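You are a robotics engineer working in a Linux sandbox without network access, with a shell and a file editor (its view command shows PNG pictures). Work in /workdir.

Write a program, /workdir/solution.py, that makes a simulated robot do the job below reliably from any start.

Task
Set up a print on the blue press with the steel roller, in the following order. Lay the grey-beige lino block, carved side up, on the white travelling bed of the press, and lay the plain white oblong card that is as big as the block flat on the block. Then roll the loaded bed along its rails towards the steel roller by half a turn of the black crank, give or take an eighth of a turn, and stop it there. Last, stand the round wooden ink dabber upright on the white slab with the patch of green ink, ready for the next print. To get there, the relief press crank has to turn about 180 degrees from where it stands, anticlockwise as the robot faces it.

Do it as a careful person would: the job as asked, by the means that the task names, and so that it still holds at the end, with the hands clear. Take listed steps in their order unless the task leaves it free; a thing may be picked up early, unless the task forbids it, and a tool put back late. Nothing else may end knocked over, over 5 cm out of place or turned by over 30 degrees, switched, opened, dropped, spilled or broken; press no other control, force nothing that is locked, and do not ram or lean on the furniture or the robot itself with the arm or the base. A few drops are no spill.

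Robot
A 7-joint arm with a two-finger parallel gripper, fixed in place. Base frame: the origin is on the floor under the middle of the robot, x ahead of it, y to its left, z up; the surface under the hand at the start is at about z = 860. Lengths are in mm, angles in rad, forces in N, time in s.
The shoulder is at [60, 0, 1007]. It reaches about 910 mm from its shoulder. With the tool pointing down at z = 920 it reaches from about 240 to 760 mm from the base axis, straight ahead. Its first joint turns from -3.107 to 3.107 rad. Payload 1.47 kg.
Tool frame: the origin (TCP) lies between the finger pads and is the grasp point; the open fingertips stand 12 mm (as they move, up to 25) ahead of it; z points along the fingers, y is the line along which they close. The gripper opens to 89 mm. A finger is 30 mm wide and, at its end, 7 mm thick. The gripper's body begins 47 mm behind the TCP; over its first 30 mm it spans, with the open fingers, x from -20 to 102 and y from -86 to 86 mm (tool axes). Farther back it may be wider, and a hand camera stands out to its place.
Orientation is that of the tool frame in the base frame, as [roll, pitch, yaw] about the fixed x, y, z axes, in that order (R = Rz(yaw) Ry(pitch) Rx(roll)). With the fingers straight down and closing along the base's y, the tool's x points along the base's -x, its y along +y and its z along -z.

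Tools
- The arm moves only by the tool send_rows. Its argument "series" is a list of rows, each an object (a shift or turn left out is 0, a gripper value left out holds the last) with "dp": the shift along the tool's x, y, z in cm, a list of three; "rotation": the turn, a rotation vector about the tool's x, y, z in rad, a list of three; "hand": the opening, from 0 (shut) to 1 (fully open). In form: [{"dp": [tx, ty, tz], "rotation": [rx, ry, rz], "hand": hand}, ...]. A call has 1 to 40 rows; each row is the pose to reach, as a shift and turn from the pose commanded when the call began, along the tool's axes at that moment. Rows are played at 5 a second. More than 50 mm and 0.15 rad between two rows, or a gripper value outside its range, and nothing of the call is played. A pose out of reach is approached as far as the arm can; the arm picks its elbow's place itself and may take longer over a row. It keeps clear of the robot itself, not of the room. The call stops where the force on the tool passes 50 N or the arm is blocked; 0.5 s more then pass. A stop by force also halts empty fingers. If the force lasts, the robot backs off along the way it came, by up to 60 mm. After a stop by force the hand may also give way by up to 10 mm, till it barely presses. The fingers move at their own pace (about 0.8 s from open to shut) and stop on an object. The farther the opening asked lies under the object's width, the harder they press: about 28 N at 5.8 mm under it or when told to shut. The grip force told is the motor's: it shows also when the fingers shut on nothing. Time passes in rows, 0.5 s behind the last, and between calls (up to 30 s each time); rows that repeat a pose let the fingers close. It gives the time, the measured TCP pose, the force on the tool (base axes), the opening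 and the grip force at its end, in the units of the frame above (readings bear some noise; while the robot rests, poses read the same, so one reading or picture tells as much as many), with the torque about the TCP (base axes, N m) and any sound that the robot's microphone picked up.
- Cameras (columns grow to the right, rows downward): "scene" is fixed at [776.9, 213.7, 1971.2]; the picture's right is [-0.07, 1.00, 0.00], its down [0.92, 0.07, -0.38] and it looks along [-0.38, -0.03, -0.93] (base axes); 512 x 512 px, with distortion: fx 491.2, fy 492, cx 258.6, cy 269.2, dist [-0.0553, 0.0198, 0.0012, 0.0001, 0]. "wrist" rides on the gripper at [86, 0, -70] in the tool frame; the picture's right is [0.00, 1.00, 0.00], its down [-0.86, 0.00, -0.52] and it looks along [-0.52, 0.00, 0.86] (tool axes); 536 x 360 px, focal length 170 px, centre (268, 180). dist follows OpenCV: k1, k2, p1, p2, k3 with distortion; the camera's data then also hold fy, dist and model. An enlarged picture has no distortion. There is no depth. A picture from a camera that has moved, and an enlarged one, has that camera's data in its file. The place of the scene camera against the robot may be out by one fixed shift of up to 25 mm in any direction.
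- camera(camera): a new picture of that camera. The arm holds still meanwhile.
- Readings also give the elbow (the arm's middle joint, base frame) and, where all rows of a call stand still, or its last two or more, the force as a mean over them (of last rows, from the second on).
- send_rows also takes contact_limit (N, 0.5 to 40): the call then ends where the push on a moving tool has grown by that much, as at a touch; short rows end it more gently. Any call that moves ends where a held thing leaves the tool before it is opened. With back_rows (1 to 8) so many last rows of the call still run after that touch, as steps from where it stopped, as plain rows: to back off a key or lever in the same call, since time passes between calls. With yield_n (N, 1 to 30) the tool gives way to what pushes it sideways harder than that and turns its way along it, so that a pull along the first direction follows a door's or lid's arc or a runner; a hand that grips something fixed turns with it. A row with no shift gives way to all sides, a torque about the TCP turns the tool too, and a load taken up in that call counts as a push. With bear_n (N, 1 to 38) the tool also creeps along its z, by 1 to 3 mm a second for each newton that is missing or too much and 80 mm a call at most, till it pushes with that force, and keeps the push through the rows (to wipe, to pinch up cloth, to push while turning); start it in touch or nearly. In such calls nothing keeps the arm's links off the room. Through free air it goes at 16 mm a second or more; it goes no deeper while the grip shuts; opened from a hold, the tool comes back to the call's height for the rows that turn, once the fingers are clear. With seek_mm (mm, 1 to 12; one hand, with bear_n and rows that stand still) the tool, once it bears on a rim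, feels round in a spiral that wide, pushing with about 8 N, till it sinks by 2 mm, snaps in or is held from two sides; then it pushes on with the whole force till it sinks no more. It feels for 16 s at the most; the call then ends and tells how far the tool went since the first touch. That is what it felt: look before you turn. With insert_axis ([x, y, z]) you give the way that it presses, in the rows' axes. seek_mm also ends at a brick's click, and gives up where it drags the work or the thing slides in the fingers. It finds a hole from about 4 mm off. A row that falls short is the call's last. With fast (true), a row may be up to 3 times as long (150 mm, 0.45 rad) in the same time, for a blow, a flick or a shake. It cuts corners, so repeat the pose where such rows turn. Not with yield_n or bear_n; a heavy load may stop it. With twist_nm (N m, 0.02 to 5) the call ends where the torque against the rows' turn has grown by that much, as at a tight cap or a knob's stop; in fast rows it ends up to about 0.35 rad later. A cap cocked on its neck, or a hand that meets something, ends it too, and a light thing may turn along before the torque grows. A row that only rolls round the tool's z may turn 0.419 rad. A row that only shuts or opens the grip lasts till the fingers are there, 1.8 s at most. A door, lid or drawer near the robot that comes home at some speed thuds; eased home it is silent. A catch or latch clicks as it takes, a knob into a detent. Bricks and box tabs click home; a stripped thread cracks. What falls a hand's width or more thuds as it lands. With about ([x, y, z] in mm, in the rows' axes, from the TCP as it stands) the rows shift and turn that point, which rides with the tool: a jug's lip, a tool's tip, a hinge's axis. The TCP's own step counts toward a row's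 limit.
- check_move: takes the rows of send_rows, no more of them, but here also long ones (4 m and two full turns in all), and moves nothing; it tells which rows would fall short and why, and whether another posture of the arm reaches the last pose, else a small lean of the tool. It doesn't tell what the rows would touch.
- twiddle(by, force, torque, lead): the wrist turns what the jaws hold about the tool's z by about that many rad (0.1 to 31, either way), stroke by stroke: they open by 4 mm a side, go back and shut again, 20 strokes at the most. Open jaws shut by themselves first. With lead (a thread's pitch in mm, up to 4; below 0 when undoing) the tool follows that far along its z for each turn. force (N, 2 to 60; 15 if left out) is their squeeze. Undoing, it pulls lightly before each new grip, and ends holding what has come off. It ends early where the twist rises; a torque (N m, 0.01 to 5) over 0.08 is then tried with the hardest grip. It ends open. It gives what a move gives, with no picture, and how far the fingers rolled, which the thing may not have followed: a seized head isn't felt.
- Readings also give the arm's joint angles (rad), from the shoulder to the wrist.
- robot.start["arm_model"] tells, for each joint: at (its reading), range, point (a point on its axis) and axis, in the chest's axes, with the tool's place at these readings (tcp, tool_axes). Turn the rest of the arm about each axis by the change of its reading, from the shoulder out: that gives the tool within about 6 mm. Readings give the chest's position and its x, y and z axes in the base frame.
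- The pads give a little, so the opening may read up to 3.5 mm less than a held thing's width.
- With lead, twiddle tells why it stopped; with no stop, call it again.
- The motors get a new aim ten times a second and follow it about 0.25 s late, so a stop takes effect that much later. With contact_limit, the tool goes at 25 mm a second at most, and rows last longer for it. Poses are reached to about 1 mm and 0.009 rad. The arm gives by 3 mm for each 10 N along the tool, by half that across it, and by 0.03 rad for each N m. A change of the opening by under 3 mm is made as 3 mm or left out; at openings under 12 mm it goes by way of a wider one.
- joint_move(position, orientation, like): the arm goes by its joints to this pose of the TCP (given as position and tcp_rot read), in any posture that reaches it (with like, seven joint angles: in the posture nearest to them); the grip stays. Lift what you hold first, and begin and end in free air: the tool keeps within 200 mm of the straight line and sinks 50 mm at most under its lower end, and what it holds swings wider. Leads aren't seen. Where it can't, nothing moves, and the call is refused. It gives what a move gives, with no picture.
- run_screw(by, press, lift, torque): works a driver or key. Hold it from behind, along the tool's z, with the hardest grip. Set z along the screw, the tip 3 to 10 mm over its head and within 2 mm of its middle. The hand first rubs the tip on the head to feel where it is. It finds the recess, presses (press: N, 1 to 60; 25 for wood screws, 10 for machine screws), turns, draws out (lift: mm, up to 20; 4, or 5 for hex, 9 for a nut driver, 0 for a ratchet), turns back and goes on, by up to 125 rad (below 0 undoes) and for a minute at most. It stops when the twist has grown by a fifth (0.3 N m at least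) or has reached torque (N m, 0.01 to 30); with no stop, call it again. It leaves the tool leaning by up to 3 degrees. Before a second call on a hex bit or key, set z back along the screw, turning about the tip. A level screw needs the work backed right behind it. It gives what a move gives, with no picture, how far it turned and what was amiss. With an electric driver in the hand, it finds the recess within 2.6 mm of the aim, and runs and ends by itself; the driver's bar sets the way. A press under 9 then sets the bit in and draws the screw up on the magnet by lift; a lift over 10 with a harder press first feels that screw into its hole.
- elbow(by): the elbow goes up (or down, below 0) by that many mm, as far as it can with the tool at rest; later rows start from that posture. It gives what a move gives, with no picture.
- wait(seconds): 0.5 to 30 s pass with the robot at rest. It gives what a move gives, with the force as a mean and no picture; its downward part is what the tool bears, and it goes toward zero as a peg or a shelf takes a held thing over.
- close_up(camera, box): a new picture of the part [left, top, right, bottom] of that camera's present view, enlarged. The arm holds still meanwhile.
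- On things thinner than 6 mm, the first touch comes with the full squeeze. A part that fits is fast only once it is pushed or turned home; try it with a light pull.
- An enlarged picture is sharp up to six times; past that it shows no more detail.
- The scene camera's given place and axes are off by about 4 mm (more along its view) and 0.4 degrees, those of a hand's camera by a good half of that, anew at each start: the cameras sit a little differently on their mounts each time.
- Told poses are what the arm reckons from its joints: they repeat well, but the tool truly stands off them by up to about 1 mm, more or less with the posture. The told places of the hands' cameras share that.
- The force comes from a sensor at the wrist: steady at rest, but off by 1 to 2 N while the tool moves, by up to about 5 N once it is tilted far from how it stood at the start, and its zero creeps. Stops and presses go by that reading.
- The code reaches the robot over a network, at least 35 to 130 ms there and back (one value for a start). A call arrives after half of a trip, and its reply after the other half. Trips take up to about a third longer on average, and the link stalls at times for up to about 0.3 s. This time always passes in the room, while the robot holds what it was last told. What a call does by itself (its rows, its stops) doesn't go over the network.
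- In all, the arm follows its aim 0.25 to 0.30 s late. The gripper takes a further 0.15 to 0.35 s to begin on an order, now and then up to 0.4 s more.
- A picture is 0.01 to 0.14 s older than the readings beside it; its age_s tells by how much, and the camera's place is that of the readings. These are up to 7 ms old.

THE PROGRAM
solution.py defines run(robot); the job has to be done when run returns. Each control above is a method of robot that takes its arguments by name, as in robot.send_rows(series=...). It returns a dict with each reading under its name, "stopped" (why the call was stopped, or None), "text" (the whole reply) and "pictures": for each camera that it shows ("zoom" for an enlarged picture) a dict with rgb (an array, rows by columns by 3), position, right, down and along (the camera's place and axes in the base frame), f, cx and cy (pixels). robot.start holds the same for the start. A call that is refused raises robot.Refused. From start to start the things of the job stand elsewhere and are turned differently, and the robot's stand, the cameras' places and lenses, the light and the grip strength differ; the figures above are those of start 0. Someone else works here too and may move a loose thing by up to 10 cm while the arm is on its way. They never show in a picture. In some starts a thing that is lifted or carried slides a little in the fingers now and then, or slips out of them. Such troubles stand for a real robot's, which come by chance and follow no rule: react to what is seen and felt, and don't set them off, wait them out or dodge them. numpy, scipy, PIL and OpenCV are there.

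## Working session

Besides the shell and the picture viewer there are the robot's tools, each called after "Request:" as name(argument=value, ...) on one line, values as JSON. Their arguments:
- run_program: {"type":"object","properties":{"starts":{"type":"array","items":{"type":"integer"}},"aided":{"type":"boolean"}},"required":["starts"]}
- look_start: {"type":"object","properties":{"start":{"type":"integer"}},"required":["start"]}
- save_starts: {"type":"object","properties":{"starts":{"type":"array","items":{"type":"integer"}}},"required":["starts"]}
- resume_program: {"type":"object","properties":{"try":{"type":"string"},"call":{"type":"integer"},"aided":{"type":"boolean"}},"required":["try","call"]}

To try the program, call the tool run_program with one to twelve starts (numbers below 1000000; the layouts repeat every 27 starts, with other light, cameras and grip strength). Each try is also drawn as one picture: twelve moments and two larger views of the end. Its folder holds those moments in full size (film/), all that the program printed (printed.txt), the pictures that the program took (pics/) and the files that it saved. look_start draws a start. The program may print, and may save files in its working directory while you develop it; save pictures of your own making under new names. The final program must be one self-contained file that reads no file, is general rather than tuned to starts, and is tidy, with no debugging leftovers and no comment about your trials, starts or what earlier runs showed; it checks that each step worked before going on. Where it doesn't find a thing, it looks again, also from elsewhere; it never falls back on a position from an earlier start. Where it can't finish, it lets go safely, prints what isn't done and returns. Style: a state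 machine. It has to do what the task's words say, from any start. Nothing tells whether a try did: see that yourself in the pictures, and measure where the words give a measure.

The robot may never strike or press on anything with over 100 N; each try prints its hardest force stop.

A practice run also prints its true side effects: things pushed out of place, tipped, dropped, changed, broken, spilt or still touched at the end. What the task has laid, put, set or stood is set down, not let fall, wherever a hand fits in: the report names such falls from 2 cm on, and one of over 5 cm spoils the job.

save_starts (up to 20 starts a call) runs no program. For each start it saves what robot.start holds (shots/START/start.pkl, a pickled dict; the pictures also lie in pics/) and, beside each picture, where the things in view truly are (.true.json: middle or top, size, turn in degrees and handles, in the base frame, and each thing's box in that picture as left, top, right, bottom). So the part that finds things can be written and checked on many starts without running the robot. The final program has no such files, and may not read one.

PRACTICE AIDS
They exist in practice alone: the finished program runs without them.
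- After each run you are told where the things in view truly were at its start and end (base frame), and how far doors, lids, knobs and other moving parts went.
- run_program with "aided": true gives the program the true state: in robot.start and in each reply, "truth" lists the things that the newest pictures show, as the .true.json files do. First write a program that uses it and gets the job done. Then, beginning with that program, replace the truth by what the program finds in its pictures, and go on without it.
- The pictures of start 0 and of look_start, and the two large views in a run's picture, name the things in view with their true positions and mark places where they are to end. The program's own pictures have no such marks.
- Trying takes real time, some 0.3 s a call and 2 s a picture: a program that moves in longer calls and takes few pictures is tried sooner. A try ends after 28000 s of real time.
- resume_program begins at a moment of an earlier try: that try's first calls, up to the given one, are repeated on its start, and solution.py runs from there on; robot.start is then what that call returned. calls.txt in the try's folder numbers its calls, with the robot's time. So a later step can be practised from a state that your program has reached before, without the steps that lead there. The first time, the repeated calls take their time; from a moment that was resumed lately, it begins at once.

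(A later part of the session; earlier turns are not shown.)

```bash
cd /workdir; cat src/a_head.py src/b_arm.py
```

```text
"""Sets up a print: block on the bed, card on the block, half a turn of the crank, dabber on the ink.

The block and the card are too wide and too thin to be picked off the bench, so each is slid part way
over the bench's front edge, pinched by its faces, and hinged down again where it belongs.

Everything is reckoned in the press's frame (mm, rad): the origin lies on the floor under the middle
of the roller, x runs along the rails to the right, y away from the robot and z up.
"""
from collections import Counter, namedtuple
from itertools import product

import cv2
import numpy as np
from scipy.interpolate import RegularGridInterpolator
from scipy.ndimage import gaussian_filter1d
from scipy.spatial.transform import Rotation

rad = np.radians
UP = np.array([0.0, 0.0, 1.0])
QUARTER = np.pi / 2

# The press and the things of the job.
BENCH_Z, BENCH_LEFT = 860.0, -360.0
BED_Z = 946.0
BED_HALF = np.array([120.0, 90.0])
BED_X = -163.0                # middle of the bed while the crank points up
BED_TRAVEL = 28.0             # mm for each rad of the crank
CRANK_Z, CRANK_RADIUS = 980.0, 85.0
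HANDLE_Y, HANDLE_RADIUS = (-175.0, -123.0), 12.0
SHEET_HALF = np.array([60.0, 45.0])
THICKNESS = {"block": 6.0, "card": 0.7}
SLAB_HALF, SLAB_THICKNESS = np.array([65.0, 60.0]), 8.0
DABBER_RADIUS, DABBER_HEIGHT = 22.0, 95.0

# The hand.
FULL_GAP = 89.0
CAMERA = np.array([86.0, 0.0, -70.0])
SIGHT = np.array([-0.225, 0.0, 0.974])       # a line of sight from the camera that clears the fingers well
CHAMFER = rad(33)             # of a fingertip's back
WRIST_LENGTH = 247.0
TRAVEL_Z = 1140.0             # the arm changes its posture at this height

Way = namedtuple("Way", "p R gap")      # a pose of the tool and the opening of the fingers


class Trouble(Exception):
    """A step went amiss; the job looks again and goes on."""


class GiveUp(Exception):
    """The job can't be finished."""


# ---------------------------------------------------------------- geometry

def heading(angle):
    """Level unit vector(s) at that angle from the x axis."""
    angle = np.asarray(angle, float)
    return np.stack([np.cos(angle), np.sin(angle), np.zeros_like(angle)], -1)


def yawed(angle):
    """Rotation matrix (or matrices) about the vertical."""
    x = heading(angle)
    return np.stack([x, np.cross(UP, x), np.broadcast_to(UP, x.shape)], -1)


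def wrap(angle, period=2 * np.pi):
    return (angle + period / 2) % period - period / 2


def apart(a, b):
    """The level distance between two places."""
    return np.hypot(a[0] - b[0], a[1] - b[1])


def at_height(point, z):
    return np.array([point[0], point[1], z], float)


def leaning(course, lean):
    """The turn that swings fingers which point down towards `course`."""
    return Rotation.from_rotvec(lean * heading(course - QUARTER)).as_matrix()


def upright(yaw, lean=0.0):
    """Fingers down and side by side; the camera faces `yaw` and the fingers lean that way."""
    return leaning(yaw, lean) @ yawed(yaw) @ np.diag([1.0, -1.0, -1.0])


def flatwise(yaw, dip, camera_side):
    """One finger over the other, pointing along `yaw` and `dip` below level; camera left (1) or right (-1)."""
    z = np.array([np.cos(dip), 0.0, -np.sin(dip)])
    x = np.array([0.0, camera_side, 0.0])
    return yawed(yaw) @ np.column_stack([x, np.cross(z, x), z])


def shifted(way, by):
    return way._replace(p=way.p + by)


def subdivide(paths, step, turn):
    """Cuts paths of equally many ways into short steps: positions, orientations and gaps, each [path, step]."""
    p, R, gap = (np.array([[way[k] for way in path] for path in paths], float) for k in range(3))
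    out = [(p[:, 0], R[:, 0], gap[:, 0])]
    for i in range(p.shape[1] - 1):
        shift = p[:, i + 1] - p[:, i]
        twist = Rotation.from_matrix(R[:, i].transpose(0, 2, 1) @ R[:, i + 1]).as_rotvec()
        need = max(np.linalg.norm(shift, axis=1).max() / step, np.linalg.norm(twist, axis=1).max() / turn)
        count = max(1, int(np.ceil(need)))
        for t in np.arange(1, count + 1) / count:
            out.append((p[:, i] + t * shift, R[:, i] @ Rotation.from_rotvec(t * twist).as_matrix(),
                        gap[:, i] + t * (gap[:, i + 1] - gap[:, i])))
    return tuple(np.stack(column, 1) for column in zip(*out))


def placed(points, p, R):
    """Points given in the tool's frame [..., n, 3], with the tool at the poses p, R."""
    return points @ np.swapaxes(R, -1, -2) + p[..., None, :]


def outline(pose, half, z):
    """Corners (the first four) and further rim points of rectangles at pose[..., (x, y, yaw)]."""
    rim = np.array([(1, 1), (-1, 1), (-1, -1), (1, -1), (1, 0), (-1, 0),
                    (0.33, 1), (-0.33, 1), (0.33, -1), (-0.33, -1)]) * half
    pose = np.asarray(pose, float)
    middle = np.concatenate([pose[..., :2], np.full(pose.shape[:-1] + (1,), z)], -1)
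    return placed(np.pad(rim, ((0, 0), (0, 1))), middle, yawed(pose[..., 2]))


def handle_point(angle, y):
    """Axis of the crank's handle; the angle runs anticlockwise from the top, as the robot faces it."""
    angle, y = np.broadcast_arrays(angle, y)
    return np.stack([-CRANK_RADIUS * np.sin(angle), y, CRANK_Z + CRANK_RADIUS * np.cos(angle)], -1)


def shortfall(value, wanted, least=0.0):
    """A cost: 0 from `wanted` up, 1 at `least`, and endless below that."""
    return np.where(value < least, np.inf, (np.maximum(wanted - value, 0) / (wanted - least)) ** 2)


# ---------------------------------------------------------------- shapes of the hand and the room

def knuckle_angle(gap):
    return np.arcsin((gap / 2 - 9) / 55)


def tip_length(gap):
    """How far the fingertips stand ahead of the TCP."""
    return 55 * np.cos(knuckle_angle(gap)) - 29.9


def hand_spheres(gap):
    """Centres [..., n, 3] and radii of spheres that fill the hand, bar the very fingertips."""
    gap = np.asarray(gap, float)
    tip, swing = tip_length(gap), knuckle_angle(gap) + rad(27)
    spheres = [(0, 0, -150, 42), (0, 0, -195, 42), (0, 0, -240, 48),
               (-42, 0, -101, 24), (55, 0, -100, 22), (86, 0, -78, 27)]
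    for side in (-1, 1):
        spheres += [(0, side * 27, -72, 27), (0, side * 18, -110, 36),
                    (0, side * (23 + 55 * np.sin(swing)), 55 * np.cos(swing) - 97, 14)]
        spheres += [(x, side * (gap / 2 + 5), tip - back, 9) for x in (-8, 8) for back in (22, 38)]
    centres = np.stack([np.stack(np.broadcast_arrays(x, y, z, gap)[:3], -1) for x, y, z, _ in spheres], -2)
    return centres, np.array([sphere[3] for sphere in spheres], float)


def fingertips(gap):
    """Points that fill the last centimetres of both fingers."""
    return np.array([(x, side * (gap / 2 + part * np.interp(back, (0, 10), (6, 13))), tip_length(gap) - back)
                     for x in np.linspace(-16, 16, 17) for side in (-1, 1)
                     for part in np.linspace(0, 1, 4) for back in np.arange(0, 16, 1.0)])


def pushing_offset(R, gap, ahead, height):
    """From the spot on the ground under the edge that the fingers push along `ahead`, to the TCP.

    The fingers just touch the ground, and the pushed edge reaches up to `height`."""
    points = fingertips(gap) @ R.T
    ground = points[:, 2].min()
    low = points[points[:, 2] <= ground + height]
    front = low[low @ ahead > (low @ ahead).max() - 0.5]
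    return -at_height(front.mean(0), ground)


def box(xs, ys, zs):
    """An upright box as (middle, half sizes, yaw)."""
    ends = np.array([xs, ys, zs], float)
    return ends.mean(1), np.abs(ends[:, 1] - ends[:, 0]) / 2, 0.0


def standing(pose, half, z, height):
    """The box round a thing that rests at the height z; it reaches well down into what bears the thing."""
    return at_height(pose, z + height / 2 - 50), np.array([*half, height / 2 + 50]), pose[2]


def bench(edge):
    """The bench, whose front is at y = `edge`."""
    return box((BENCH_LEFT, 2000), (edge, 190), (0, BENCH_Z))


def crank_boxes(angle):
    x, _, z = handle_point(angle, 0.0)
    reach = HANDLE_RADIUS + 2
    return [box((x - reach, x + reach), (HANDLE_Y[0] - 2, -112), (z - reach, z + reach)),
            box((min(x, 0) - 12, max(x, 0) + 12), (-126, -112), (min(z, CRANK_Z) - 12, max(z, CRANK_Z) + 12))]


def furniture(edge):
    """The press without its crank, and what stands round it."""
    return [box((BENCH_LEFT, 2000), (edge - 30, 190), (0, BENCH_Z - 55)),   # drawers and their handles
            box((-2000, 2000), (158, 600), (0, 1040)),                      # upstand
            box((-2000, 2000), (175, 600), (0, 2500)),                      # wall
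            box((-2000, 2000), (20, 600), (1310, 2500)),                    # shelf
            box((-2000, -385), (-170, 600), (0, 1100)),                     # drying rack
            box((-2000, -370), (80, 600), (0, 1500)),
            box((440, 2000), (-215, 600), (0, 1150)),                       # things farther along the bench
            box((450, 2000), (edge, 600), (0, BENCH_Z + 20)),
            box((-292, 297), (-118, 118), (0, BENCH_Z + 13)),               # foot of the press
            box((-285, 290), (-91, 91), (0, BED_Z)),                        # rails and bed
            box((-30, 30), (-100, 100), (0, 1012)),                         # roller
            box((-50, 50), (-114, -92), (0, 1054)),                         # side frames
            box((-50, 50), (92, 114), (0, 1054))]


def clearance(boxes, points):
    """Distance from each point to the nearest box; below 0 inside one."""
    x, y, z = np.moveaxis(np.asarray(points, np.float32), -1, 0).copy()
    best = np.full(x.shape, 1000, np.float32)
    for middle, half, yaw in boxes:
        (mx, my, mz), (hx, hy, hz) = middle.tolist(), half.tolist()
        a, b = x - mx, y - my
        if yaw:
            cos, sin = float(np.cos(yaw)), float(np.sin(yaw))
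            a, b = cos * a + sin * b, cos * b - sin * a
        a, b, c = np.abs(a) - hx, np.abs(b) - hy, np.abs(z - mz) - hz
        outside = np.sqrt(np.maximum(a, 0) ** 2 + np.maximum(b, 0) ** 2 + np.maximum(c, 0) ** 2)
        best = np.minimum(best, outside + np.minimum(np.maximum(np.maximum(a, b), c), 0))
    return best


def hand_room(boxes, p, R, gap):
    """The distance of the hand, at each of the poses, from the nearest box."""
    centres, radii = hand_spheres(gap)
    return (clearance(boxes, placed(centres, p, R)) - radii).min(-1)


def hand_cost(boxes, p, R, gap, least=2.0):
    """The cost of the hand's nearness to the boxes along the poses [..., step]; endless where it would meet one."""
    centres, radii = hand_spheres(gap)
    points = placed(centres, p, R).astype(np.float32)
    return sum(shortfall((clearance([one], points) - radii).min((-1, -2)), 18.0, least) for one in boxes)


def rod_distance(points, a, b):
    """Distance of points [..., n, 3] from the segment a to b."""
    a, span = a[..., None, :], (b - a)[..., None, :]
    t = np.clip(((points - a) * span).sum(-1) / (span * span).sum(-1), 0, 1)
    return np.linalg.norm(points - a - t[..., None] * span, axis=-1)


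# ---------------------------------------------------------------- the arm

class Kinematics:
    """The arm's model, for many postures at once; `origin` and `axes` place the working frame in the base frame."""

    def __init__(self, start, origin, axes):
        model = start["arm_model"]
        chest = axes.T @ np.array(start["chest axes"]).T
        offset = axes.T @ (np.array(start["chest position"]) - origin)
        self.at = np.array(model["at"])
        self.low, self.high = np.array(model["range"]).T
        self.points = np.array(model["point"]) @ chest.T + offset
        self.axes = np.array(model["axis"]) @ chest.T
        self.axes /= np.linalg.norm(self.axes, axis=1, keepdims=True)
        self.tcp = chest @ model["tcp"] + offset
        self.tool = chest @ np.array(model["tool_axes"]).T
        self.shoulder = self.points[0]
        self.forward = np.arctan2(chest[1, 0], chest[0, 0])
        self.pole = axes.T @ (np.array([-108.0, 163.0, 0.0]) - origin)      # it carries the scene camera

    def chain(self, q):
        """For postures q[n, 7]: a point on each joint's axis, the axes, and the tool's pose."""
        R, t = np.tile(np.eye(3), (len(q), 1, 1)), np.zeros((len(q), 3))
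        points, axes = [], []
        for j in range(7):
            points.append(R @ self.points[j] + t)
            axes.append(R @ self.axes[j])
            R = R @ Rotation.from_rotvec(np.outer(q[:, j] - self.at[j], self.axes[j])).as_matrix()
            t = points[j] - R @ self.points[j]
        return np.stack(points, 1), np.stack(axes, 1), R @ self.tcp + t, R @ self.tool

    def solve(self, q, p, R, rounds):
        """Takes the postures to the poses by the least change; gives them and what they miss by (mm)."""
        lever = 300.0
        for remaining in range(rounds, -1, -1):
            points, axes, tcp, tool = self.chain(q)
            miss = np.hstack([(p - tcp) / lever, Rotation.from_matrix(R @ tool.transpose(0, 2, 1)).as_rotvec()])
            if not remaining:
                return q, np.linalg.norm(miss, axis=1) * lever
            Jt = np.concatenate([np.cross(axes, tcp[:, None] - points) / lever, axes], 2)
            dq = (Jt @ np.linalg.solve(Jt.transpose(0, 2, 1) @ Jt + 2e-3 * np.eye(6), miss[..., None]))[..., 0]
            q = np.clip(q + dq / np.maximum(1, 2 * np.abs(dq).max(1, keepdims=True)), self.low, self.high)

    def guesses(self, p, R):
        """Elbow-up postures [pose, guess, 7] from which to solve for the poses."""
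        reach = p - WRIST_LENGTH * R[:, :, 2] - self.shoulder
        bearing = wrap(np.arctan2(reach[:, 1], reach[:, 0]) - self.forward)
        shapes = np.array([(-swivel, 0.1, swivel, 1.2, 0.0, 1.2, roll)
                           for swivel in (-0.6, 0.0, 0.6) for roll in (-1.8, 1.8)])
        return shapes + bearing[:, None, None] * np.eye(7)[0]

    def room_to_move(self, boxes, q):
        """How far the links stay from the boxes, and the wrist and hand from the rest of the robot."""
        points, axes, tcp, tool = self.chain(q)
        upper, elbow, wrist = points[:, 2], points[:, 3], points[:, 4]
        links = np.stack([wrist - back * axes[:, 4] for back in (0, 90, 180, 270)] + [elbow, upper], 1)
        centres, radii = hand_spheres(FULL_GAP / 2)
        hand = np.concatenate([placed(centres, tcp, tool), wrist[:, None]], 1)
        radii = np.append(radii, 50)
        foot, mast = at_height(self.shoulder, 0), at_height(self.pole, 2000)
        return np.min([clearance(boxes, links).min(1) - 60,
                       (rod_distance(hand, foot, self.shoulder) - radii).min(1) - 70,
                       (rod_distance(hand, self.shoulder, upper) - radii).min(1) - 55,
                       (rod_distance(hand, self.pole, mast) - radii).min(1) - 30,
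                       rod_distance(links, self.pole, mast).min(1) - 90], 0)

    def follow(self, boxes, q, p, R):
        """The cost of following the poses p, R [n, step] from the postures q; endless where it fails."""
        worst, margin, room, jerk = np.zeros(len(q)), np.full(len(q), np.inf), np.full(len(q), np.inf), 0.0
        for i in range(p.shape[1]):
            before = q
            q, miss = self.solve(q, p[:, i], R[:, i], 3)
            worst = np.maximum(worst, miss)
            jerk = np.maximum(jerk, np.abs(q - before).max(1))
            margin = np.minimum(margin, np.minimum(q - self.low, self.high - q).min(1))
            room = np.minimum(room, self.room_to_move(boxes, q))
        return (shortfall(-worst, -0.2, -1.5) + 2 * shortfall(margin, 0.5, 0.05) + 3 * shortfall(room, 50)
                + shortfall(-jerk, -0.3, -0.8))

    def swings_are_clear(self, boxes, q_from, q_to):
        """Whether the joints can go straight between the postures [n, 7], without straying or coming too near."""
        q = np.linspace(*np.broadcast_arrays(q_from, q_to), 24)
        _, _, tcp, tool = self.chain(q.reshape(-1, 7))
        room = np.minimum(self.room_to_move(boxes, q.reshape(-1, 7)), hand_room(boxes, tcp, tool, FULL_GAP) - 15)
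        room, tcp = room.reshape(len(q), -1), tcp.reshape(len(q), -1, 3).swapaxes(0, 1)
        stray = rod_distance(tcp, tcp[:, 0], tcp[:, -1] + 1e-3).max(1)
        sink = np.minimum(tcp[:, 0, 2], tcp[:, -1, 2]) - tcp[..., 2].min(1)
        return (room.min(0) > np.minimum(np.minimum(room[0], room[-1]) - 5, 0)) & (stray < 170) & (sink < 40)


class Arm:
    """Moves the robot, in the working frame."""

    def __init__(self, robot):
        self.robot, self.reply, self.gap = robot, robot.start, FULL_GAP
        self.camera_error = np.zeros(6)        # the shift and turn of the hand's camera from its told place
        self.set_frame(np.zeros(3), np.eye(3))

    def set_frame(self, origin, axes):
        self.origin, self.axes = origin, axes
        self.model = Kinematics(self.robot.start, origin, axes)

    def move_frame(self, pose):
        self.set_frame(self.origin + self.axes @ at_height(pose, 0), self.axes @ yawed(pose[2]))

    @property
    def here(self):
        R = Rotation.from_euler("xyz", self.reply["tcp_rot"]).as_matrix()
        return Way(self.axes.T @ (np.array(self.reply["position"]) - self.origin), self.axes.T @ R, self.gap)

    @property
    def posture(self):
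        return np.array(self.reply["joint angles"])

    @property
    def holding(self):
        return self.gap == 0 and self.reply["finger_gap"] > 0.3

    def overhead(self, way):
        """The pose from which `way` is approached: high, nearly upright, in front of the shelf, well in reach."""
        axis, excess = np.cross(UP, way.R[:, 2]), max(np.arccos(np.clip(-way.R[2, 2], -1, 1)) - rad(25), 0.0)
        R = Rotation.from_rotvec(excess * axis / max(np.linalg.norm(axis), 1e-6)).as_matrix() @ way.R
        p = np.array([way.p[0], np.clip(way.p[1], -340.0, -190.0), np.clip(way.p[2], TRAVEL_Z, TRAVEL_Z + 100)])
        reach = p - WRIST_LENGTH * R[:, 2] - self.model.shoulder
        beyond = np.hypot(*reach[:2]) / np.sqrt(630.0 ** 2 - reach[2] ** 2)
        return Way(p - at_height(reach, 0) * max(1 - 1 / beyond, 0), R, way.gap)

    def rows(self, ways):
        p0, R0, _ = self.here
        return [{"dp": (R0.T @ (p - p0) / 10).tolist(),
                 "rotation": Rotation.from_matrix(R0.T @ R).as_rotvec().tolist(),
                 "hand": float(np.clip(gap / FULL_GAP, 0, 1))} for p, R, gap in ways]

    def try_move(self, ways, step=30.0, turn=0.12, slack=8.0, **options):
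        """Goes through the ways. Gives None on arrival, else why it stopped."""
        steps = [Way(*way) for way in zip(*(part[0, 1:] for part in subdivide([[self.here, *ways]], step, turn)))]
        while steps:
            batch, steps = steps[:38], steps[38:]
            self.reply = self.robot.send_rows(series=self.rows(batch + batch[-1:] * 2), **options)
            self.gap = batch[-1].gap
            if self.reply["stopped"]:
                if batch[0].gap != batch[-1].gap:
                    self.gap = self.reply["finger_gap"]
                return self.reply["stopped"]
            if "out of reach" in self.reply["text"] or np.linalg.norm(self.here.p - batch[-1].p) > slack:
                return "the arm fell short"
        return None

    def move(self, ways, **options):
        stopped = self.try_move(ways, **options)
        if stopped:
            raise Trouble(stopped)

    def grip(self, gap):
        self.reply = self.robot.send_rows(series=[{"hand": gap / FULL_GAP}] * 3)
        self.gap = gap

    def feel_down(self, expected, beyond, force):
        """Sinks until it touches, at most `beyond` under the expected height of the TCP; tells whether it did."""
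        while True:
            start = self.here
            stopped = self.try_move([start._replace(p=at_height(start.p, expected - beyond))],
                                    step=2.0, contact_limit=force)
            if stopped and "changed" not in stopped:
                raise Trouble(stopped)
            z = self.here.p[2]
            if not stopped or z < expected + 2.5 or z > start.p[2] - 1.5:      # an early touch is felt twice
                return bool(stopped)

    def scrape(self, ways, free_force):
        """Goes along the ways bearing lightly on the surface; `free_force` is the reading in free air."""
        press = {"bear_n": float(max(1.0, free_force + 2.5)), "insert_axis": (-self.here.R[2]).tolist()}
        self.move([self.here], **press)
        level = (self.here.p - ways[0].p)[2] * UP
        self.move([shifted(way, level) for way in ways[1:]], step=8.0, turn=0.08, **press)

    def swing(self, way, posture):
        """Goes to the pose by the joints; tells whether it got there."""
        try:
            self.reply = self.robot.joint_move(
                position=(self.axes @ way.p + self.origin).tolist(),
                orientation=Rotation.from_matrix(self.axes @ way.R).as_euler("xyz").tolist(), like=posture.tolist())
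        except self.robot.Refused:
            return False
        if self.reply["stopped"]:
            raise Trouble(self.reply["stopped"])
        return np.linalg.norm(self.here.p - way.p) < 10

    def swing_round(self, boxes, way, posture):
        """Like swing, but by way of a further posture where the direct way isn't free."""
        model = self.model
        if model.swings_are_clear(boxes, self.posture[None], posture)[0] and self.swing(way, posture):
            return True
        scatter = np.random.default_rng(0).normal(size=(300, 7)) * (0.5, 0.5, 0.3, 0.5, 0.5, 0.5, 0.6)
        vias = np.clip((self.posture + posture) / 2 + scatter, model.low + 0.2, model.high - 0.2)
        room = model.room_to_move(boxes, vias)
        clear = model.swings_are_clear(boxes, self.posture, vias) & model.swings_are_clear(boxes, vias, posture)
        _, _, tcp, tool = model.chain(vias)
        clear &= (room > 20) & (hand_room(boxes, tcp, tool, FULL_GAP) > 50) & (tcp[:, 1] < -150)
        for k in sorted(np.flatnonzero(clear), key=lambda k: np.abs(scatter[k]).sum() - min(room[k], 100) / 40)[:3]:
            if self.swing(Way(tcp[k], tool[k], self.gap), vias[k]):
                return model.swings_are_clear(boxes, self.posture[None], posture)[0] and self.swing(way, posture)
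        return False

    def rank(self, boxes, paths, costs, most=60):
        """How the arm can follow the paths from overhead and back, best first: (cost, index, first posture)."""
        if not paths:
            return []
        paths = [[self.overhead(path[0]), *path, self.overhead(path[-1])] for path in paths]
        p, R, gap = subdivide(paths, 20.0, 0.2)
        costs = np.asarray(costs, float) + 2 * hand_cost(boxes, p, R, gap)
        free = [i for i in np.argsort(costs)[:most] if np.isfinite(costs[i])]
        if not free:
            return []
        p, R, _ = subdivide([paths[i] for i in free], 45.0, 0.25)
        guesses = self.model.guesses(p[:, 0], R[:, 0])
        owner = np.repeat(np.arange(len(free)), guesses.shape[1])
        q, miss = self.model.solve(guesses.reshape(-1, 7), p[owner, 0], R[owner, 0], 30)
        q, owner = q[miss < 1], owner[miss < 1]
        if not len(q):
            return []
        index = np.array(free)[owner]
        total = (costs[index] + self.model.follow(boxes, q, p[owner], R[owner])
                 + 0.05 * np.abs(q - self.posture).sum(1) + 0.15 * np.abs(q[:, [2, 4]]).sum(1) + (q[:, 5] < 0))
        return [(total[k], index[k], q[k]) for k in np.argsort(total) if np.isfinite(total[k])]

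    def approach(self, boxes, paths, costs):
        """Goes to the start of the best path that the arm can follow. Gives its index, or None."""
        for _, index, posture in self.rank(boxes, paths, costs)[:8]:
            path, above = paths[index], self.overhead(paths[index][0])
            if not self.swing_round(boxes, above, posture):
                continue
            p, R, _ = subdivide([[above, *path]], 45.0, 0.25)
            if (np.isfinite(self.model.follow(boxes, self.posture[None], p, R)[0])
                    and "every row is in reach" in self.robot.check_move(series=self.rows(path))["text"]):
                self.move(path[:1])
                return index
        return None
```

```bash
cd /workdir; cat src/e_job.py
```

```text
# ---------------------------------------------------------------- the job

STEPS = ("the block is not laid on the bed", "the card is not laid on the block",
         "the crank is not turned by half a turn", "the dabber does not stand on the slab")
MOST_VISITS = {"slide_sheet": 16, "clear_card": 4, "part_sheets": 6, "lay_sheet": 9, "square_sheet": 7,
               "turn_crank": 6, "move_dabber": 5, "recover": 8}
BLOCK_SHIFT = -5.0            # the block lies a little left of the bed's middle, to stay short of the roller
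CARD_SHORT = 1.5              # the card is laid this much short, so that any error is on the near side
GRIP_HEIGHT = 72.0            # on the dabber, over its foot


class Job:
    """A state machine: each state is a method that gives the next one, and the last gives None."""

    def __init__(self, robot):
        self.robot, self.arm = robot, Arm(robot)
        self.step = 0                    # index into STEPS
        self.visits = Counter()
        self.places = {}                 # name: (x, y, yaw) as last seen
        self.levels = {}                 # name: height of what the thing rests on
        self.doubts = {}                 # name: the pose at which it last seemed to have moved
        self.pushes = []                 # from where, and on which side, a sheet has been pushed
        self.edges = []                  # measurements of the y of the bench's front
        self.carved_side_up = True
        self.crank = self.crank_start = self.bed_x = self.chart = None

    def run(self):
        state = self.find_press
        try:
            while state:
                self.visits[self.step, state.__name__] += 1
                if self.visits[self.step, state.__name__] > MOST_VISITS.get(state.__name__, np.inf):
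                    raise GiveUp("too many tries")
                try:
                    state = state()
                except (Trouble, self.robot.Refused) as trouble:
                    print(f"{state.__name__}: {trouble}")
                    state = self.recover
        except GiveUp as reason:
            try:
                self.let_go()
            except (Trouble, self.robot.Refused) as trouble:
                print(f"The hand could not be drawn back: {trouble}")
            print(f"Not finished ({reason}): " + "; ".join(STEPS[self.step:]) + ".")

    # ---- what is known of the room

    @property
    def edge(self):
        return float(np.median(self.edges)) if self.edges else -420.0

    @property
    def sheet(self):
        return ("block", "card")[self.step]

    def loose_boxes(self, *without):
        shapes = {"block": [(SHEET_HALF, THICKNESS["block"])], "card": [(SHEET_HALF, THICKNESS["card"])],
                  "slab": [(SLAB_HALF, SLAB_THICKNESS)], "dabber": [((22, 22), 25.0), ((13, 13), DABBER_HEIGHT + 1)]}
        return [standing(pose, half, self.levels[name], height) for name, pose in self.places.items()
                if name not in without for half, height in shapes[name]]

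    def fixed_boxes(self):
        angles = np.arange(0, 2 * np.pi, 0.5) if self.crank is None else [self.crank]
        return furniture(self.edge) + [one for angle in angles for one in crank_boxes(angle)]

    def boxes(self, *without):
        return [bench(self.edge)] + self.fixed_boxes() + self.loose_boxes(*without)

    def block_is_on_card(self, margin):
        """Whether the block lies over the card, if that were wider all round by the margin."""
        block = self.places["block"]
        under = placed(grid((-60, 61, -45, 46), 5.0, -25.0), at_height(block, BENCH_Z), yawed(block[2]))
        return clearance(self.loose_boxes("block", "dabber", "slab"), under).min() < margin

    def approach(self, paths, costs, purpose, boxes=None):
        """Rises, and goes to the start of the best of the paths; gives its index."""
        self.rise()
        index = self.arm.approach(boxes or self.boxes(), paths, costs)
        if index is None:
            raise Trouble(f"no way for the arm to {purpose}")
        return index

    def rise(self):
        """Takes the hand up to travelling height by the roomiest way."""
        here = self.arm.here
        if here.p[2] > TRAVEL_Z - 30 and here.p[1] < -180:
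            return
        paths = [[here] * 4 + [self.arm.overhead(here)]]
        for back, front, up in product((0.0, 40.0), (0.0, 60.0, 130.0), (12.0, 70.0)):
            first = shifted(here, 12 * UP - back * here.R[:, 2])
            second = shifted(first, (0, -min(front, max(first.p[1] + 340, 0)), 0))
            paths.append([here, first, second, shifted(second, up * UP), self.arm.overhead(second)])
        p, R, gap = subdivide(paths, 15.0, 0.15)
        crowding = (np.maximum(25 - hand_room(self.boxes(), p, R, gap), 0) ** 2).sum(1)
        detour = np.linalg.norm(np.diff(p, axis=1), axis=2).sum(1)
        strain = self.arm.model.follow([], np.tile(self.arm.posture, (len(paths), 1)), p[:, 3:], R[:, 3:])
        self.arm.move(paths[np.argmin(crowding + detour + 100 * np.minimum(strain, 20))][1:], slack=30.0)

    # ---- the states that take stock

    def find_press(self):
        """Finds the press roughly, from afar, and makes its frame the working one."""
        arm = self.arm
        for turn in (-0.7, -0.7, 0.0):
            views = [View(self.robot.camera(camera="scene")["pictures"]["scene"], arm, from_wrist=False), self.view()]
            pose, match = spot_press(views, around(arm.model.shoulder, 1000), 12.0, rad(np.arange(0, 360, 5)))
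            if match > 0.4:
                arm.move_frame(pose)
                return self.measure_press
            posture = arm.posture + turn * np.eye(7)[0]
            _, _, tcp, tool = arm.model.chain(posture[None])
            arm.swing(Way(tcp[0], tool[0], arm.gap), posture)
        raise GiveUp("the press is nowhere to be seen")

    def measure_press(self):
        """Views the press from three sides, to set the working frame exactly and to true up the hand's camera."""
        views = [self.look(np.array([x, y, BED_Z]), turn, distance) for x, y, turn, distance in
                 ((0, -140, 0.0, 330.0), (-150, -60, 1.6, 290.0), (-180, -60, -1.6, 290.0))]
        pose, error, support = fit_press(views, spot_press(views, around((0, 0), 60), 3.0, rad(np.arange(-8, 9)))[0])
        if support < 0.65:
            raise Trouble("the press can't be made out")
        self.arm.move_frame(pose)
        self.arm.camera_error += error
        self.locate_crank()
        self.crank_start = self.crank
        return self.survey_bench

    def survey_bench(self):
        """Finds the bench's edge and all that lies on the bench."""
        for x, turn in ((30, 0.0), (-100, 0.6), (150, -0.6)):
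            view = self.look(np.array([x, -250.0, BENCH_Z]), turn, 400.0)
            edge = spot_bench_edge(view, self.wood(view), (BENCH_LEFT + 30, 400), (-480, -260))
            if edge is not None:
                break
        else:
            raise GiveUp("the bench's edge can't be made out")
        self.edges.append(edge)
        self.notice(view)
        for name in LOOKS:
            if (name not in self.places or name == "dabber") and not self.locate_on_bench(name):
                raise GiveUp(f"the {name} is nowhere to be seen")
        return self.find_sheet

    # ---- the states of a sheet

    def find_sheet(self):
        name = self.sheet
        self.locate_sheet(name)
        if self.levels[name] > BENCH_Z:
            return self.check_sheet
        if name == "block" and self.block_is_on_card(margin=-2.5):
            return self.part_sheets
        over_edge = any(Pinch.is_possible(self.places[name], self.edge, side) for side in (1, -1))
        return self.lay_sheet if over_edge else self.slide_sheet

    def push_paths(self, planner, push):
        """The hand's paths for a push, in every stance and with several ways in and out, and their costs."""
        side, bend, length = push
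        track, paths, costs = push_track(planner.start, side, bend, length, 9), [], []
        for stance in STANCES:
            cost = planner.stance_cost(stance, track, side, bend)
            stroke = [Way(p, R, stance.gap) for p, R in zip(*stance.poses(planner.name, track, side, bend))]
            off = shifted(stroke[-1], 3 * UP - 5 * heading(track[-1, 2] + side * QUARTER))
            first, midway, last = (shifted(way, 12 * UP) for way in (stroke[0], stroke[5], off))
            from_above = [[way, way, shifted(way, 15 * UP - 35 * way.R[:, 2])] for way in (first, last)]
            from_front = [[way, way, shifted(way, (0, min(-310 - way.p[1], 0), 0))] for way in (first, last)]
            ways_in = (from_above[0], from_front[0], [first, midway, from_front[1][2]])
            for (k, way_in), (m, way_out) in product(enumerate(ways_in), enumerate((from_above[1], from_front[1]))):
                paths.append([*way_in[::-1], *stroke, off, *way_out])
                costs.append(cost + 0.1 * (k + m))
        return paths, costs

    def planner(self, name, *without):
        self.chart = self.chart or EdgeChart(self.arm, [bench(self.edge)] + self.fixed_boxes(), self.edge,
                                             np.array([self.bed_x + BLOCK_SHIFT, 0.0, BED_Z]))
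        return SlidePlanner(name, self.places[name], self.fixed_boxes(), self.loose_boxes(name, *without),
                            self.edge, self.chart)

    def try_push(self, planner, pushes):
        """Makes the first of the pushes for which the arm has a way; tells whether there was one."""
        name, arm = planner.name, self.arm
        in_vain = Counter(side for place, side in self.pushes if apart(place, planner.start) < 5)
        self.rise()
        for push in sorted(pushes, key=lambda push: in_vain[push[0]] // 2)[:25]:
            paths, costs = self.push_paths(planner, push)
            index = arm.approach(self.boxes(name), paths, costs)
            if index is not None:
                break
        else:
            return False
        self.pushes.append((planner.start, push[0]))
        way_in, stroke, way_out = paths[index][:3], paths[index][3:-4], paths[index][-4:]
        arm.move(way_in[1:])
        free_force = arm.reply["ft_force"][2]
        landed = arm.feel_down(stroke[0].p[2], 5.0, 3.0) and arm.here.p[2] < stroke[0].p[2] + 3.5
        if self.has_moved(name) or not landed:
            arm.move(way_in[::-1])
            return True
        arm.scrape(stroke, free_force)
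        self.places[name] = slid(self.places[name], *push)
        arm.move(way_out)
        return True

    def slide_sheet(self):
        """Makes the first push of a plan that brings the sheet over the bench's edge."""
        planner = self.planner(self.sheet)
        if self.try_push(planner, planner.plan()):
            return self.find_sheet
        if self.sheet == "block" and self.planner("block", "card").plan():
            return self.clear_card
        raise Trouble(f"no push brings the {self.sheet} to the bench's edge")

    def clear_card(self):
        """Pushes the card out of the block's way."""
        planner = self.planner("card")
        if not self.try_push(planner, planner.plan_aside(self.places["block"][0])):
            raise Trouble("the card is in the block's way")
        self.locate_sheet("card")
        return self.find_sheet

    def part_sheets(self):
        """Gets the block off the card: the fingers spread, one bearing on the card and one against the block."""
        arm, block, card = self.arm, self.places["block"], self.places["card"]
        others, paths, costs = self.fixed_boxes() + self.loose_boxes("block", "card"), [], []
        gaps = np.linspace(0.0, 72.0, 19)
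        for side, offset, share, facing in product(range(4), np.arange(-0.8, 0.9, 0.2), (0.0, 0.5, 1.0), (1, -1)):
            course = block[2] + side * QUARTER
            out = heading(course)
            spot = (at_height(block, BENCH_Z + THICKNESS["card"]) + (SHEET_HALF[side % 2] + 20) * out
                    + offset * SHEET_HALF[1 - side % 2] * heading(course + QUARTER))
            ends = np.array([block - (1 - share) * gaps[-1] * out, card + share * gaps[-1] * out])
            hold = -clearance([standing(card, SHEET_HALF, BENCH_Z, 1.0)], spot - 25 * UP)
            inset = min(spot[1] + share * gaps[-1] * out[1], *ends[:, 1], *(ends[:, 0] - BENCH_LEFT + self.edge))
            ways = []
            for gap in gaps:
                R = leaning(course, -2.5 / (gap + 12)) @ upright(course - facing * QUARTER)
                ways.append(Way(spot + share * gap * out - R @ (0, -facing * (gap / 2 + 6), tip_length(gap)), R, gap))
            paths.append([shifted(ways[0], 40 * UP), *ways, shifted(ways[-1], 40 * UP)])
            costs.append(shortfall(hold, 12.0, 1.0) + shortfall(inset - self.edge, 50.0, 15.0) + abs(offset) + share
                         + shortfall(clearance(others, outline(ends, SHEET_HALF, BENCH_Z - 25)).min(), 20.0, -3.0)
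                         + (block - card) @ out / 30)
        _, *stroke, away = paths[self.approach(paths, costs, "part block and card", self.boxes("block", "card"))]
        arm.move([shifted(stroke[0], 12 * UP)])
        free_force = arm.reply["ft_force"][2]
        if not arm.feel_down(stroke[0].p[2], 5.0, 3.0) or arm.here.p[2] > stroke[0].p[2] + 3.5:
            raise Trouble("the fingers didn't come down on the card")
        arm.scrape(stroke, free_force + 5)
        arm.move([away])
        return self.find_sheet

    def sheet_target(self):
        """Where the sheet belongs, and the height of what it lies on there."""
        if self.sheet == "block":
            return np.array([self.bed_x + BLOCK_SHIFT, 0.0, 0.0]), BED_Z
        x, y, yaw = self.places["block"]
        return np.array([x, y, wrap(yaw, np.pi)]), BED_Z + THICKNESS["block"]

    def lay_sheet(self):
        """Pinches the sheet at the bench's edge, carries it to the bed and lays it down."""
        name, arm = self.sheet, self.arm
        pose, (target, level), boxes = self.places[name], self.sheet_target(), self.boxes(name)
        end_course = target[2] + QUARTER
        end = at_height(target, level) - CARD_SHORT * (name == "card") * heading(end_course)
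        rolls = (0.0,) if name == "card" or self.carved_side_up else (np.pi, -np.pi)
        transfers, costs = [], []
        for side, lane, rise, dip, roll in product((1, -1), (-270.0, -215.0), (22.0, 118.0), (LAY_DIP, rad(65)), rolls):
            if Pinch.is_possible(pose, self.edge, side):
                transfer = Transfer(name, pose, self.edge, end, end_course, side, lane, BENCH_Z + rise, dip, roll)
                transfers.append(transfer)
                costs.append(2 * shortfall(transfer.sheet_room(boxes), 20.0, 6.0) + rise / 100 + 0.5 * (dip > LAY_DIP))
        self.rise()
        index = arm.approach(boxes, [transfer.path for transfer in transfers], costs)
        if index is None:
            if self.chart:
                self.chart.failures.append(pose)
            return self.slide_sheet
        pinch, down, lift, carry = (getattr(transfers[index], part) for part in ("pinch", "down", "lift", "carry"))
        arm.move(down[1:])
        if self.has_moved(name):
            arm.move(down[::-1])
            return self.find_sheet
        arm.move(lift, step=8.0)
        arm.grip(0.0)
        if not arm.holding:
            arm.move(lift[-3::-1], step=10.0)
            arm.move(down[::-1])
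            return self.find_sheet
        del self.places[name]
        arm.move(carry, step=25.0)
        self.put_sheet_down(pinch, end, end_course)
        self.places[name], self.levels[name] = target, level
        return self.find_sheet

    def put_sheet_down(self, pinch, middle, course):
        """Feels for the support with the sheet's far edge, then lowers the near edge and draws the fingers out."""
        arm = self.arm
        if not arm.holding:
            raise Trouble("the sheet is no longer in the fingers")
        expected = pinch.held(middle, course, LAY_DIP).p[2]
        if not arm.feel_down(expected, 12.0, 1.5):
            raise Trouble("the sheet found no support")
        early = arm.here.p[2] - expected
        pinch.depth = np.clip(pinch.depth - early / np.sin(LAY_DIP), 3.0, 42.0)
        touch = pinch.held(middle, course, LAY_DIP)
        arm.move([shifted(arm.here, 4 * UP), shifted(touch, 4 * UP), shifted(touch, 0.5 * UP)], step=8.0)
        arm.move(pinch.let_down(middle, course), step=6.0)

    def misfit(self):
        """For the side where the sheet stands farthest over its place: how far, the way to push, and where."""
        target, _ = self.sheet_target()
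        corners = (outline(self.places[self.sheet], SHEET_HALF, 0.0)[:4] - at_height(target, 0))
        worst = []
        for side in range(4):
            course = target[2] + side * QUARTER
            over, left = -corners @ heading(course) - SHEET_HALF[side % 2], corners @ heading(course + QUARTER)
            a, b = np.argsort(-over)[:2]
            turn = (over[a] - over[b]) / (left[a] - left[b])
            room = SHEET_HALF[1 - side % 2] - 18
            lever = np.clip(1500 * turn / max((over[a] + over[b]) / 2, 1.0), -room, room)
            spot = (at_height(target, BED_Z) - SHEET_HALF[side % 2] * heading(course)
                    + ((left[a] + left[b]) / 2 + lever) * heading(course + QUARTER))
            worst.append((over[a], course, spot))
        return max(worst, key=lambda entry: entry[0])

    def check_sheet(self):
        if not self.carved_side_up:
            raise GiveUp("the block lies face down on the bed")
        squared = self.visits[self.step, "square_sheet"]
        if self.misfit()[0] > {"block": 14.0, "card": 5.0}[self.sheet] + max(0, 2.5 * (squared - 2)):
            return self.square_sheet
        self.step += 1
        return self.find_sheet if self.step == 1 else self.find_crank

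    def square_sheet(self):
        """Pushes the side that stands over back to where it belongs, with shut fingers."""
        arm, (over, course, spot) = self.arm, self.misfit()
        ahead = heading(course)
        # A finger that hangs over the card's edge pinches it on to the block, so one that leans back is preferred.
        hands = [(leaning(course + QUARTER, aside) @ leaning(course, CHAMFER * (k % 2) - overhang)
                  @ upright(course + k * QUARTER), 1.5 * abs(aside) + 4 * abs(overhang + rad(10)))
                 for aside, overhang, k in product(rad([0, -18, 18, -32, 32]), rad(np.arange(-30, 41, 10)), range(4))
                 if k % 2 == 0 or overhang > rad(15)]
        paths = []
        for R, _ in hands:
            end = Way(spot + 1.5 * UP + pushing_offset(R, 0.0, ahead, 5.0) + ahead, R, 0.0)
            start = shifted(end, -(over + 1 + RUN_UP) * ahead)
            above = shifted(start, 40 * UP)
            paths.append([above, start, end, shifted(end, -6 * ahead), above])
        index = self.approach(paths, [cost for _, cost in hands], f"square the {self.sheet}", self.boxes(self.sheet))
        above, start, end, off, _ = paths[index]
        arm.move([shifted(start, 14 * UP)])
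        touched = arm.feel_down(start.p[2] - 1.5, 4.0, 3.0)
        rise = (arm.here.p - start.p)[2]
        if touched and rise > 2.5:
            raise Trouble("the fingers came down on something")
        level = (1.5 + rise if touched else 0.0) * UP
        arm.move([shifted(way, level) for way in (start, end)], step=0.9)      # a brisk push tips the card up
        arm.move([shifted(off, level), above], step=10.0)
        return self.find_sheet

    # ---- the crank

    def find_crank(self):
        self.locate_crank()
        if abs(self.crank - self.crank_start - np.pi) > rad(15):
            return self.turn_crank
        self.step += 1
        return self.find_dabber

    def turn_crank(self):
        """Takes the handle between the fingers and leads it round its circle."""
        arm, goal = self.arm, self.crank_start + np.pi
        circle = handle_point(np.linspace(self.crank, goal, 31), HANDLE_Y[0] + 20)
        hands = [(upright(-QUARTER, -rad(lean)), lean / 100) for lean in (20, 30, 40)]
        hands += [(upright(QUARTER, rad(lean)), lean / 100) for lean in (50, 60, 68)]
        paths = []
        for R, _ in hands:
            ways = [Way(point - 6 * R[:, 2], R, 2 * HANDLE_RADIUS) for point in circle]
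            first, last = ways[0]._replace(gap=56.0), ways[-1]._replace(gap=44.0)
            before, after = shifted(first, -65 * R[:, 2]), shifted(last, -45 * R[:, 2] - (0, 35, 0))
            clear = shifted(after, (0, -30, 60))
            paths.append([before, first, *ways, last, after, clear])
        boxes = [bench(self.edge), box((-14, 14), (-126, -112), (CRANK_Z - 14, CRANK_Z + 14))]
        index = self.approach(paths, [cost for _, cost in hands], "turn the crank",
                              boxes + furniture(self.edge) + self.loose_boxes())
        _, first, *ways, last, after, clear = paths[index]
        arm.move([first], step=15.0)
        arm.grip(2 * HANDLE_RADIUS - 4)
        for arc in (ways[1:11], ways[11:21], ways[21:]):
            in_hand = arm.reply["finger_gap"] > arm.gap + 1.2
            if not in_hand or arm.try_move([way._replace(gap=arm.gap) for way in arc], step=12.0, slack=20.0):
                break
        arm.grip(last.gap)
        arm.move([shifted(arm.here, after.p - last.p), shifted(arm.here, clear.p - last.p)], slack=25.0)
        return self.find_crank

    # ---- the dabber

    def find_dabber(self):
        self.locate_dabber()
        if self.levels["dabber"] > BENCH_Z and apart(self.places["dabber"], self.places["slab"]) < 20:
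            self.step += 1
            return self.finish
        return self.move_dabber

    def dabber_track(self):
        """The places of the TCP as it carries the dabber: low over the bench, then up and over the slab."""
        source = at_height(self.places["dabber"], self.levels["dabber"] + GRIP_HEIGHT)
        goal = at_height(self.places["slab"], BENCH_Z + SLAB_THICKNESS + GRIP_HEIGHT)
        low, high = source[2] + 7, goal[2] + 26
        corner = source if apart(source, goal) < 170 else np.array([source[0], min(source[1], -225.0), 0.0])
        near = goal + (corner - goal) * min(125.0 / apart(corner, goal), 1.0)
        return [source, *(at_height(point, low) for point in (source, corner, near)),
                at_height(near, high), at_height(goal, high), goal]

    def move_dabber(self):
        """Takes the dabber by its handle, carries it to the slab and stands it on the ink."""
        arm, track = self.arm, self.dabber_track()
        outward = np.arctan2(*(track[-1] - arm.model.shoulder)[1::-1])
        self.rise()
        for lean in rad([12, 28, 42, 55]):
            paths, costs = [], []
            for facing, start, turn in product((0, np.pi), rad(np.arange(-30, 181, 35)), (0, -0.5, 0.5)):
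                first, last = (upright(course + facing, lean * np.cos(facing)) for course in (start, outward + turn))
                ways = [Way(p, R, gap) for p, R, gap in zip(track, [first] * 3 + [last] * 4, [60.0] + [0.0] * 5 + [60.0])]
                before, after = (shifted(way, -55 * way.R[:, 2] + 30 * UP) for way in (ways[0], ways[-1]))
                paths.append([before, *ways, after])
                costs.append(0.3 * abs(start - outward - turn) + 0.3 * abs(turn) + 0.1 * facing)
            index = arm.approach(self.boxes("dabber"), paths, costs)
            if index is not None:
                break
        else:
            raise Trouble("no way for the arm to move the dabber")
        before, take, *carry, over, put, after = paths[index]
        if self.has_moved("dabber"):
            return self.find_dabber
        arm.move([take], step=15.0)
        arm.grip(0.0)
        if not arm.holding:
            arm.move([take, before])
            return self.find_dabber
        del self.places["dabber"]
        arm.move(carry, step=25.0)
        if self.has_moved("slab"):
            raise Trouble("the slab has been moved")
        arm.move([over], step=25.0)
        if not arm.holding or not arm.feel_down(put.p[2], 14.0, 3.0):
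            raise Trouble("the dabber didn't come down on the slab")
        arm.move([shifted(arm.here, 0.8 * UP)])
        arm.grip(put.gap)
        self.places["dabber"], self.levels["dabber"] = self.places["slab"], BENCH_Z + SLAB_THICKNESS
        arm.move([shifted(arm.here, after.p - put.p)], step=20.0)
        return self.find_dabber

    # ---- mishaps and the end

    def let_go(self):
        """Sets down whatever is in the fingers and draws the hand back."""
        arm = self.arm
        if arm.holding:
            arm.feel_down(BENCH_Z + 10, 0.0, 2.0)
        arm.grip(max(arm.gap, 44.0))
        if arm.here.p[2] < TRAVEL_Z - 60:
            arm.try_move([shifted(arm.here, -35 * arm.here.R[:, 2] + 10 * UP)], step=10.0)
        self.rise()

    def recover(self):
        self.let_go()
        if self.crank_start is None:
            return self.find_press
        if not self.visits[0, "find_sheet"]:
            return self.survey_bench
        return (self.find_sheet, self.find_sheet, self.find_crank, self.find_dabber, self.finish)[self.step]

    def finish(self):
        self.rise()
        print("Done: the block and the card lie on the bed, the crank is turned and the dabber stands on the ink.")
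        return None
```

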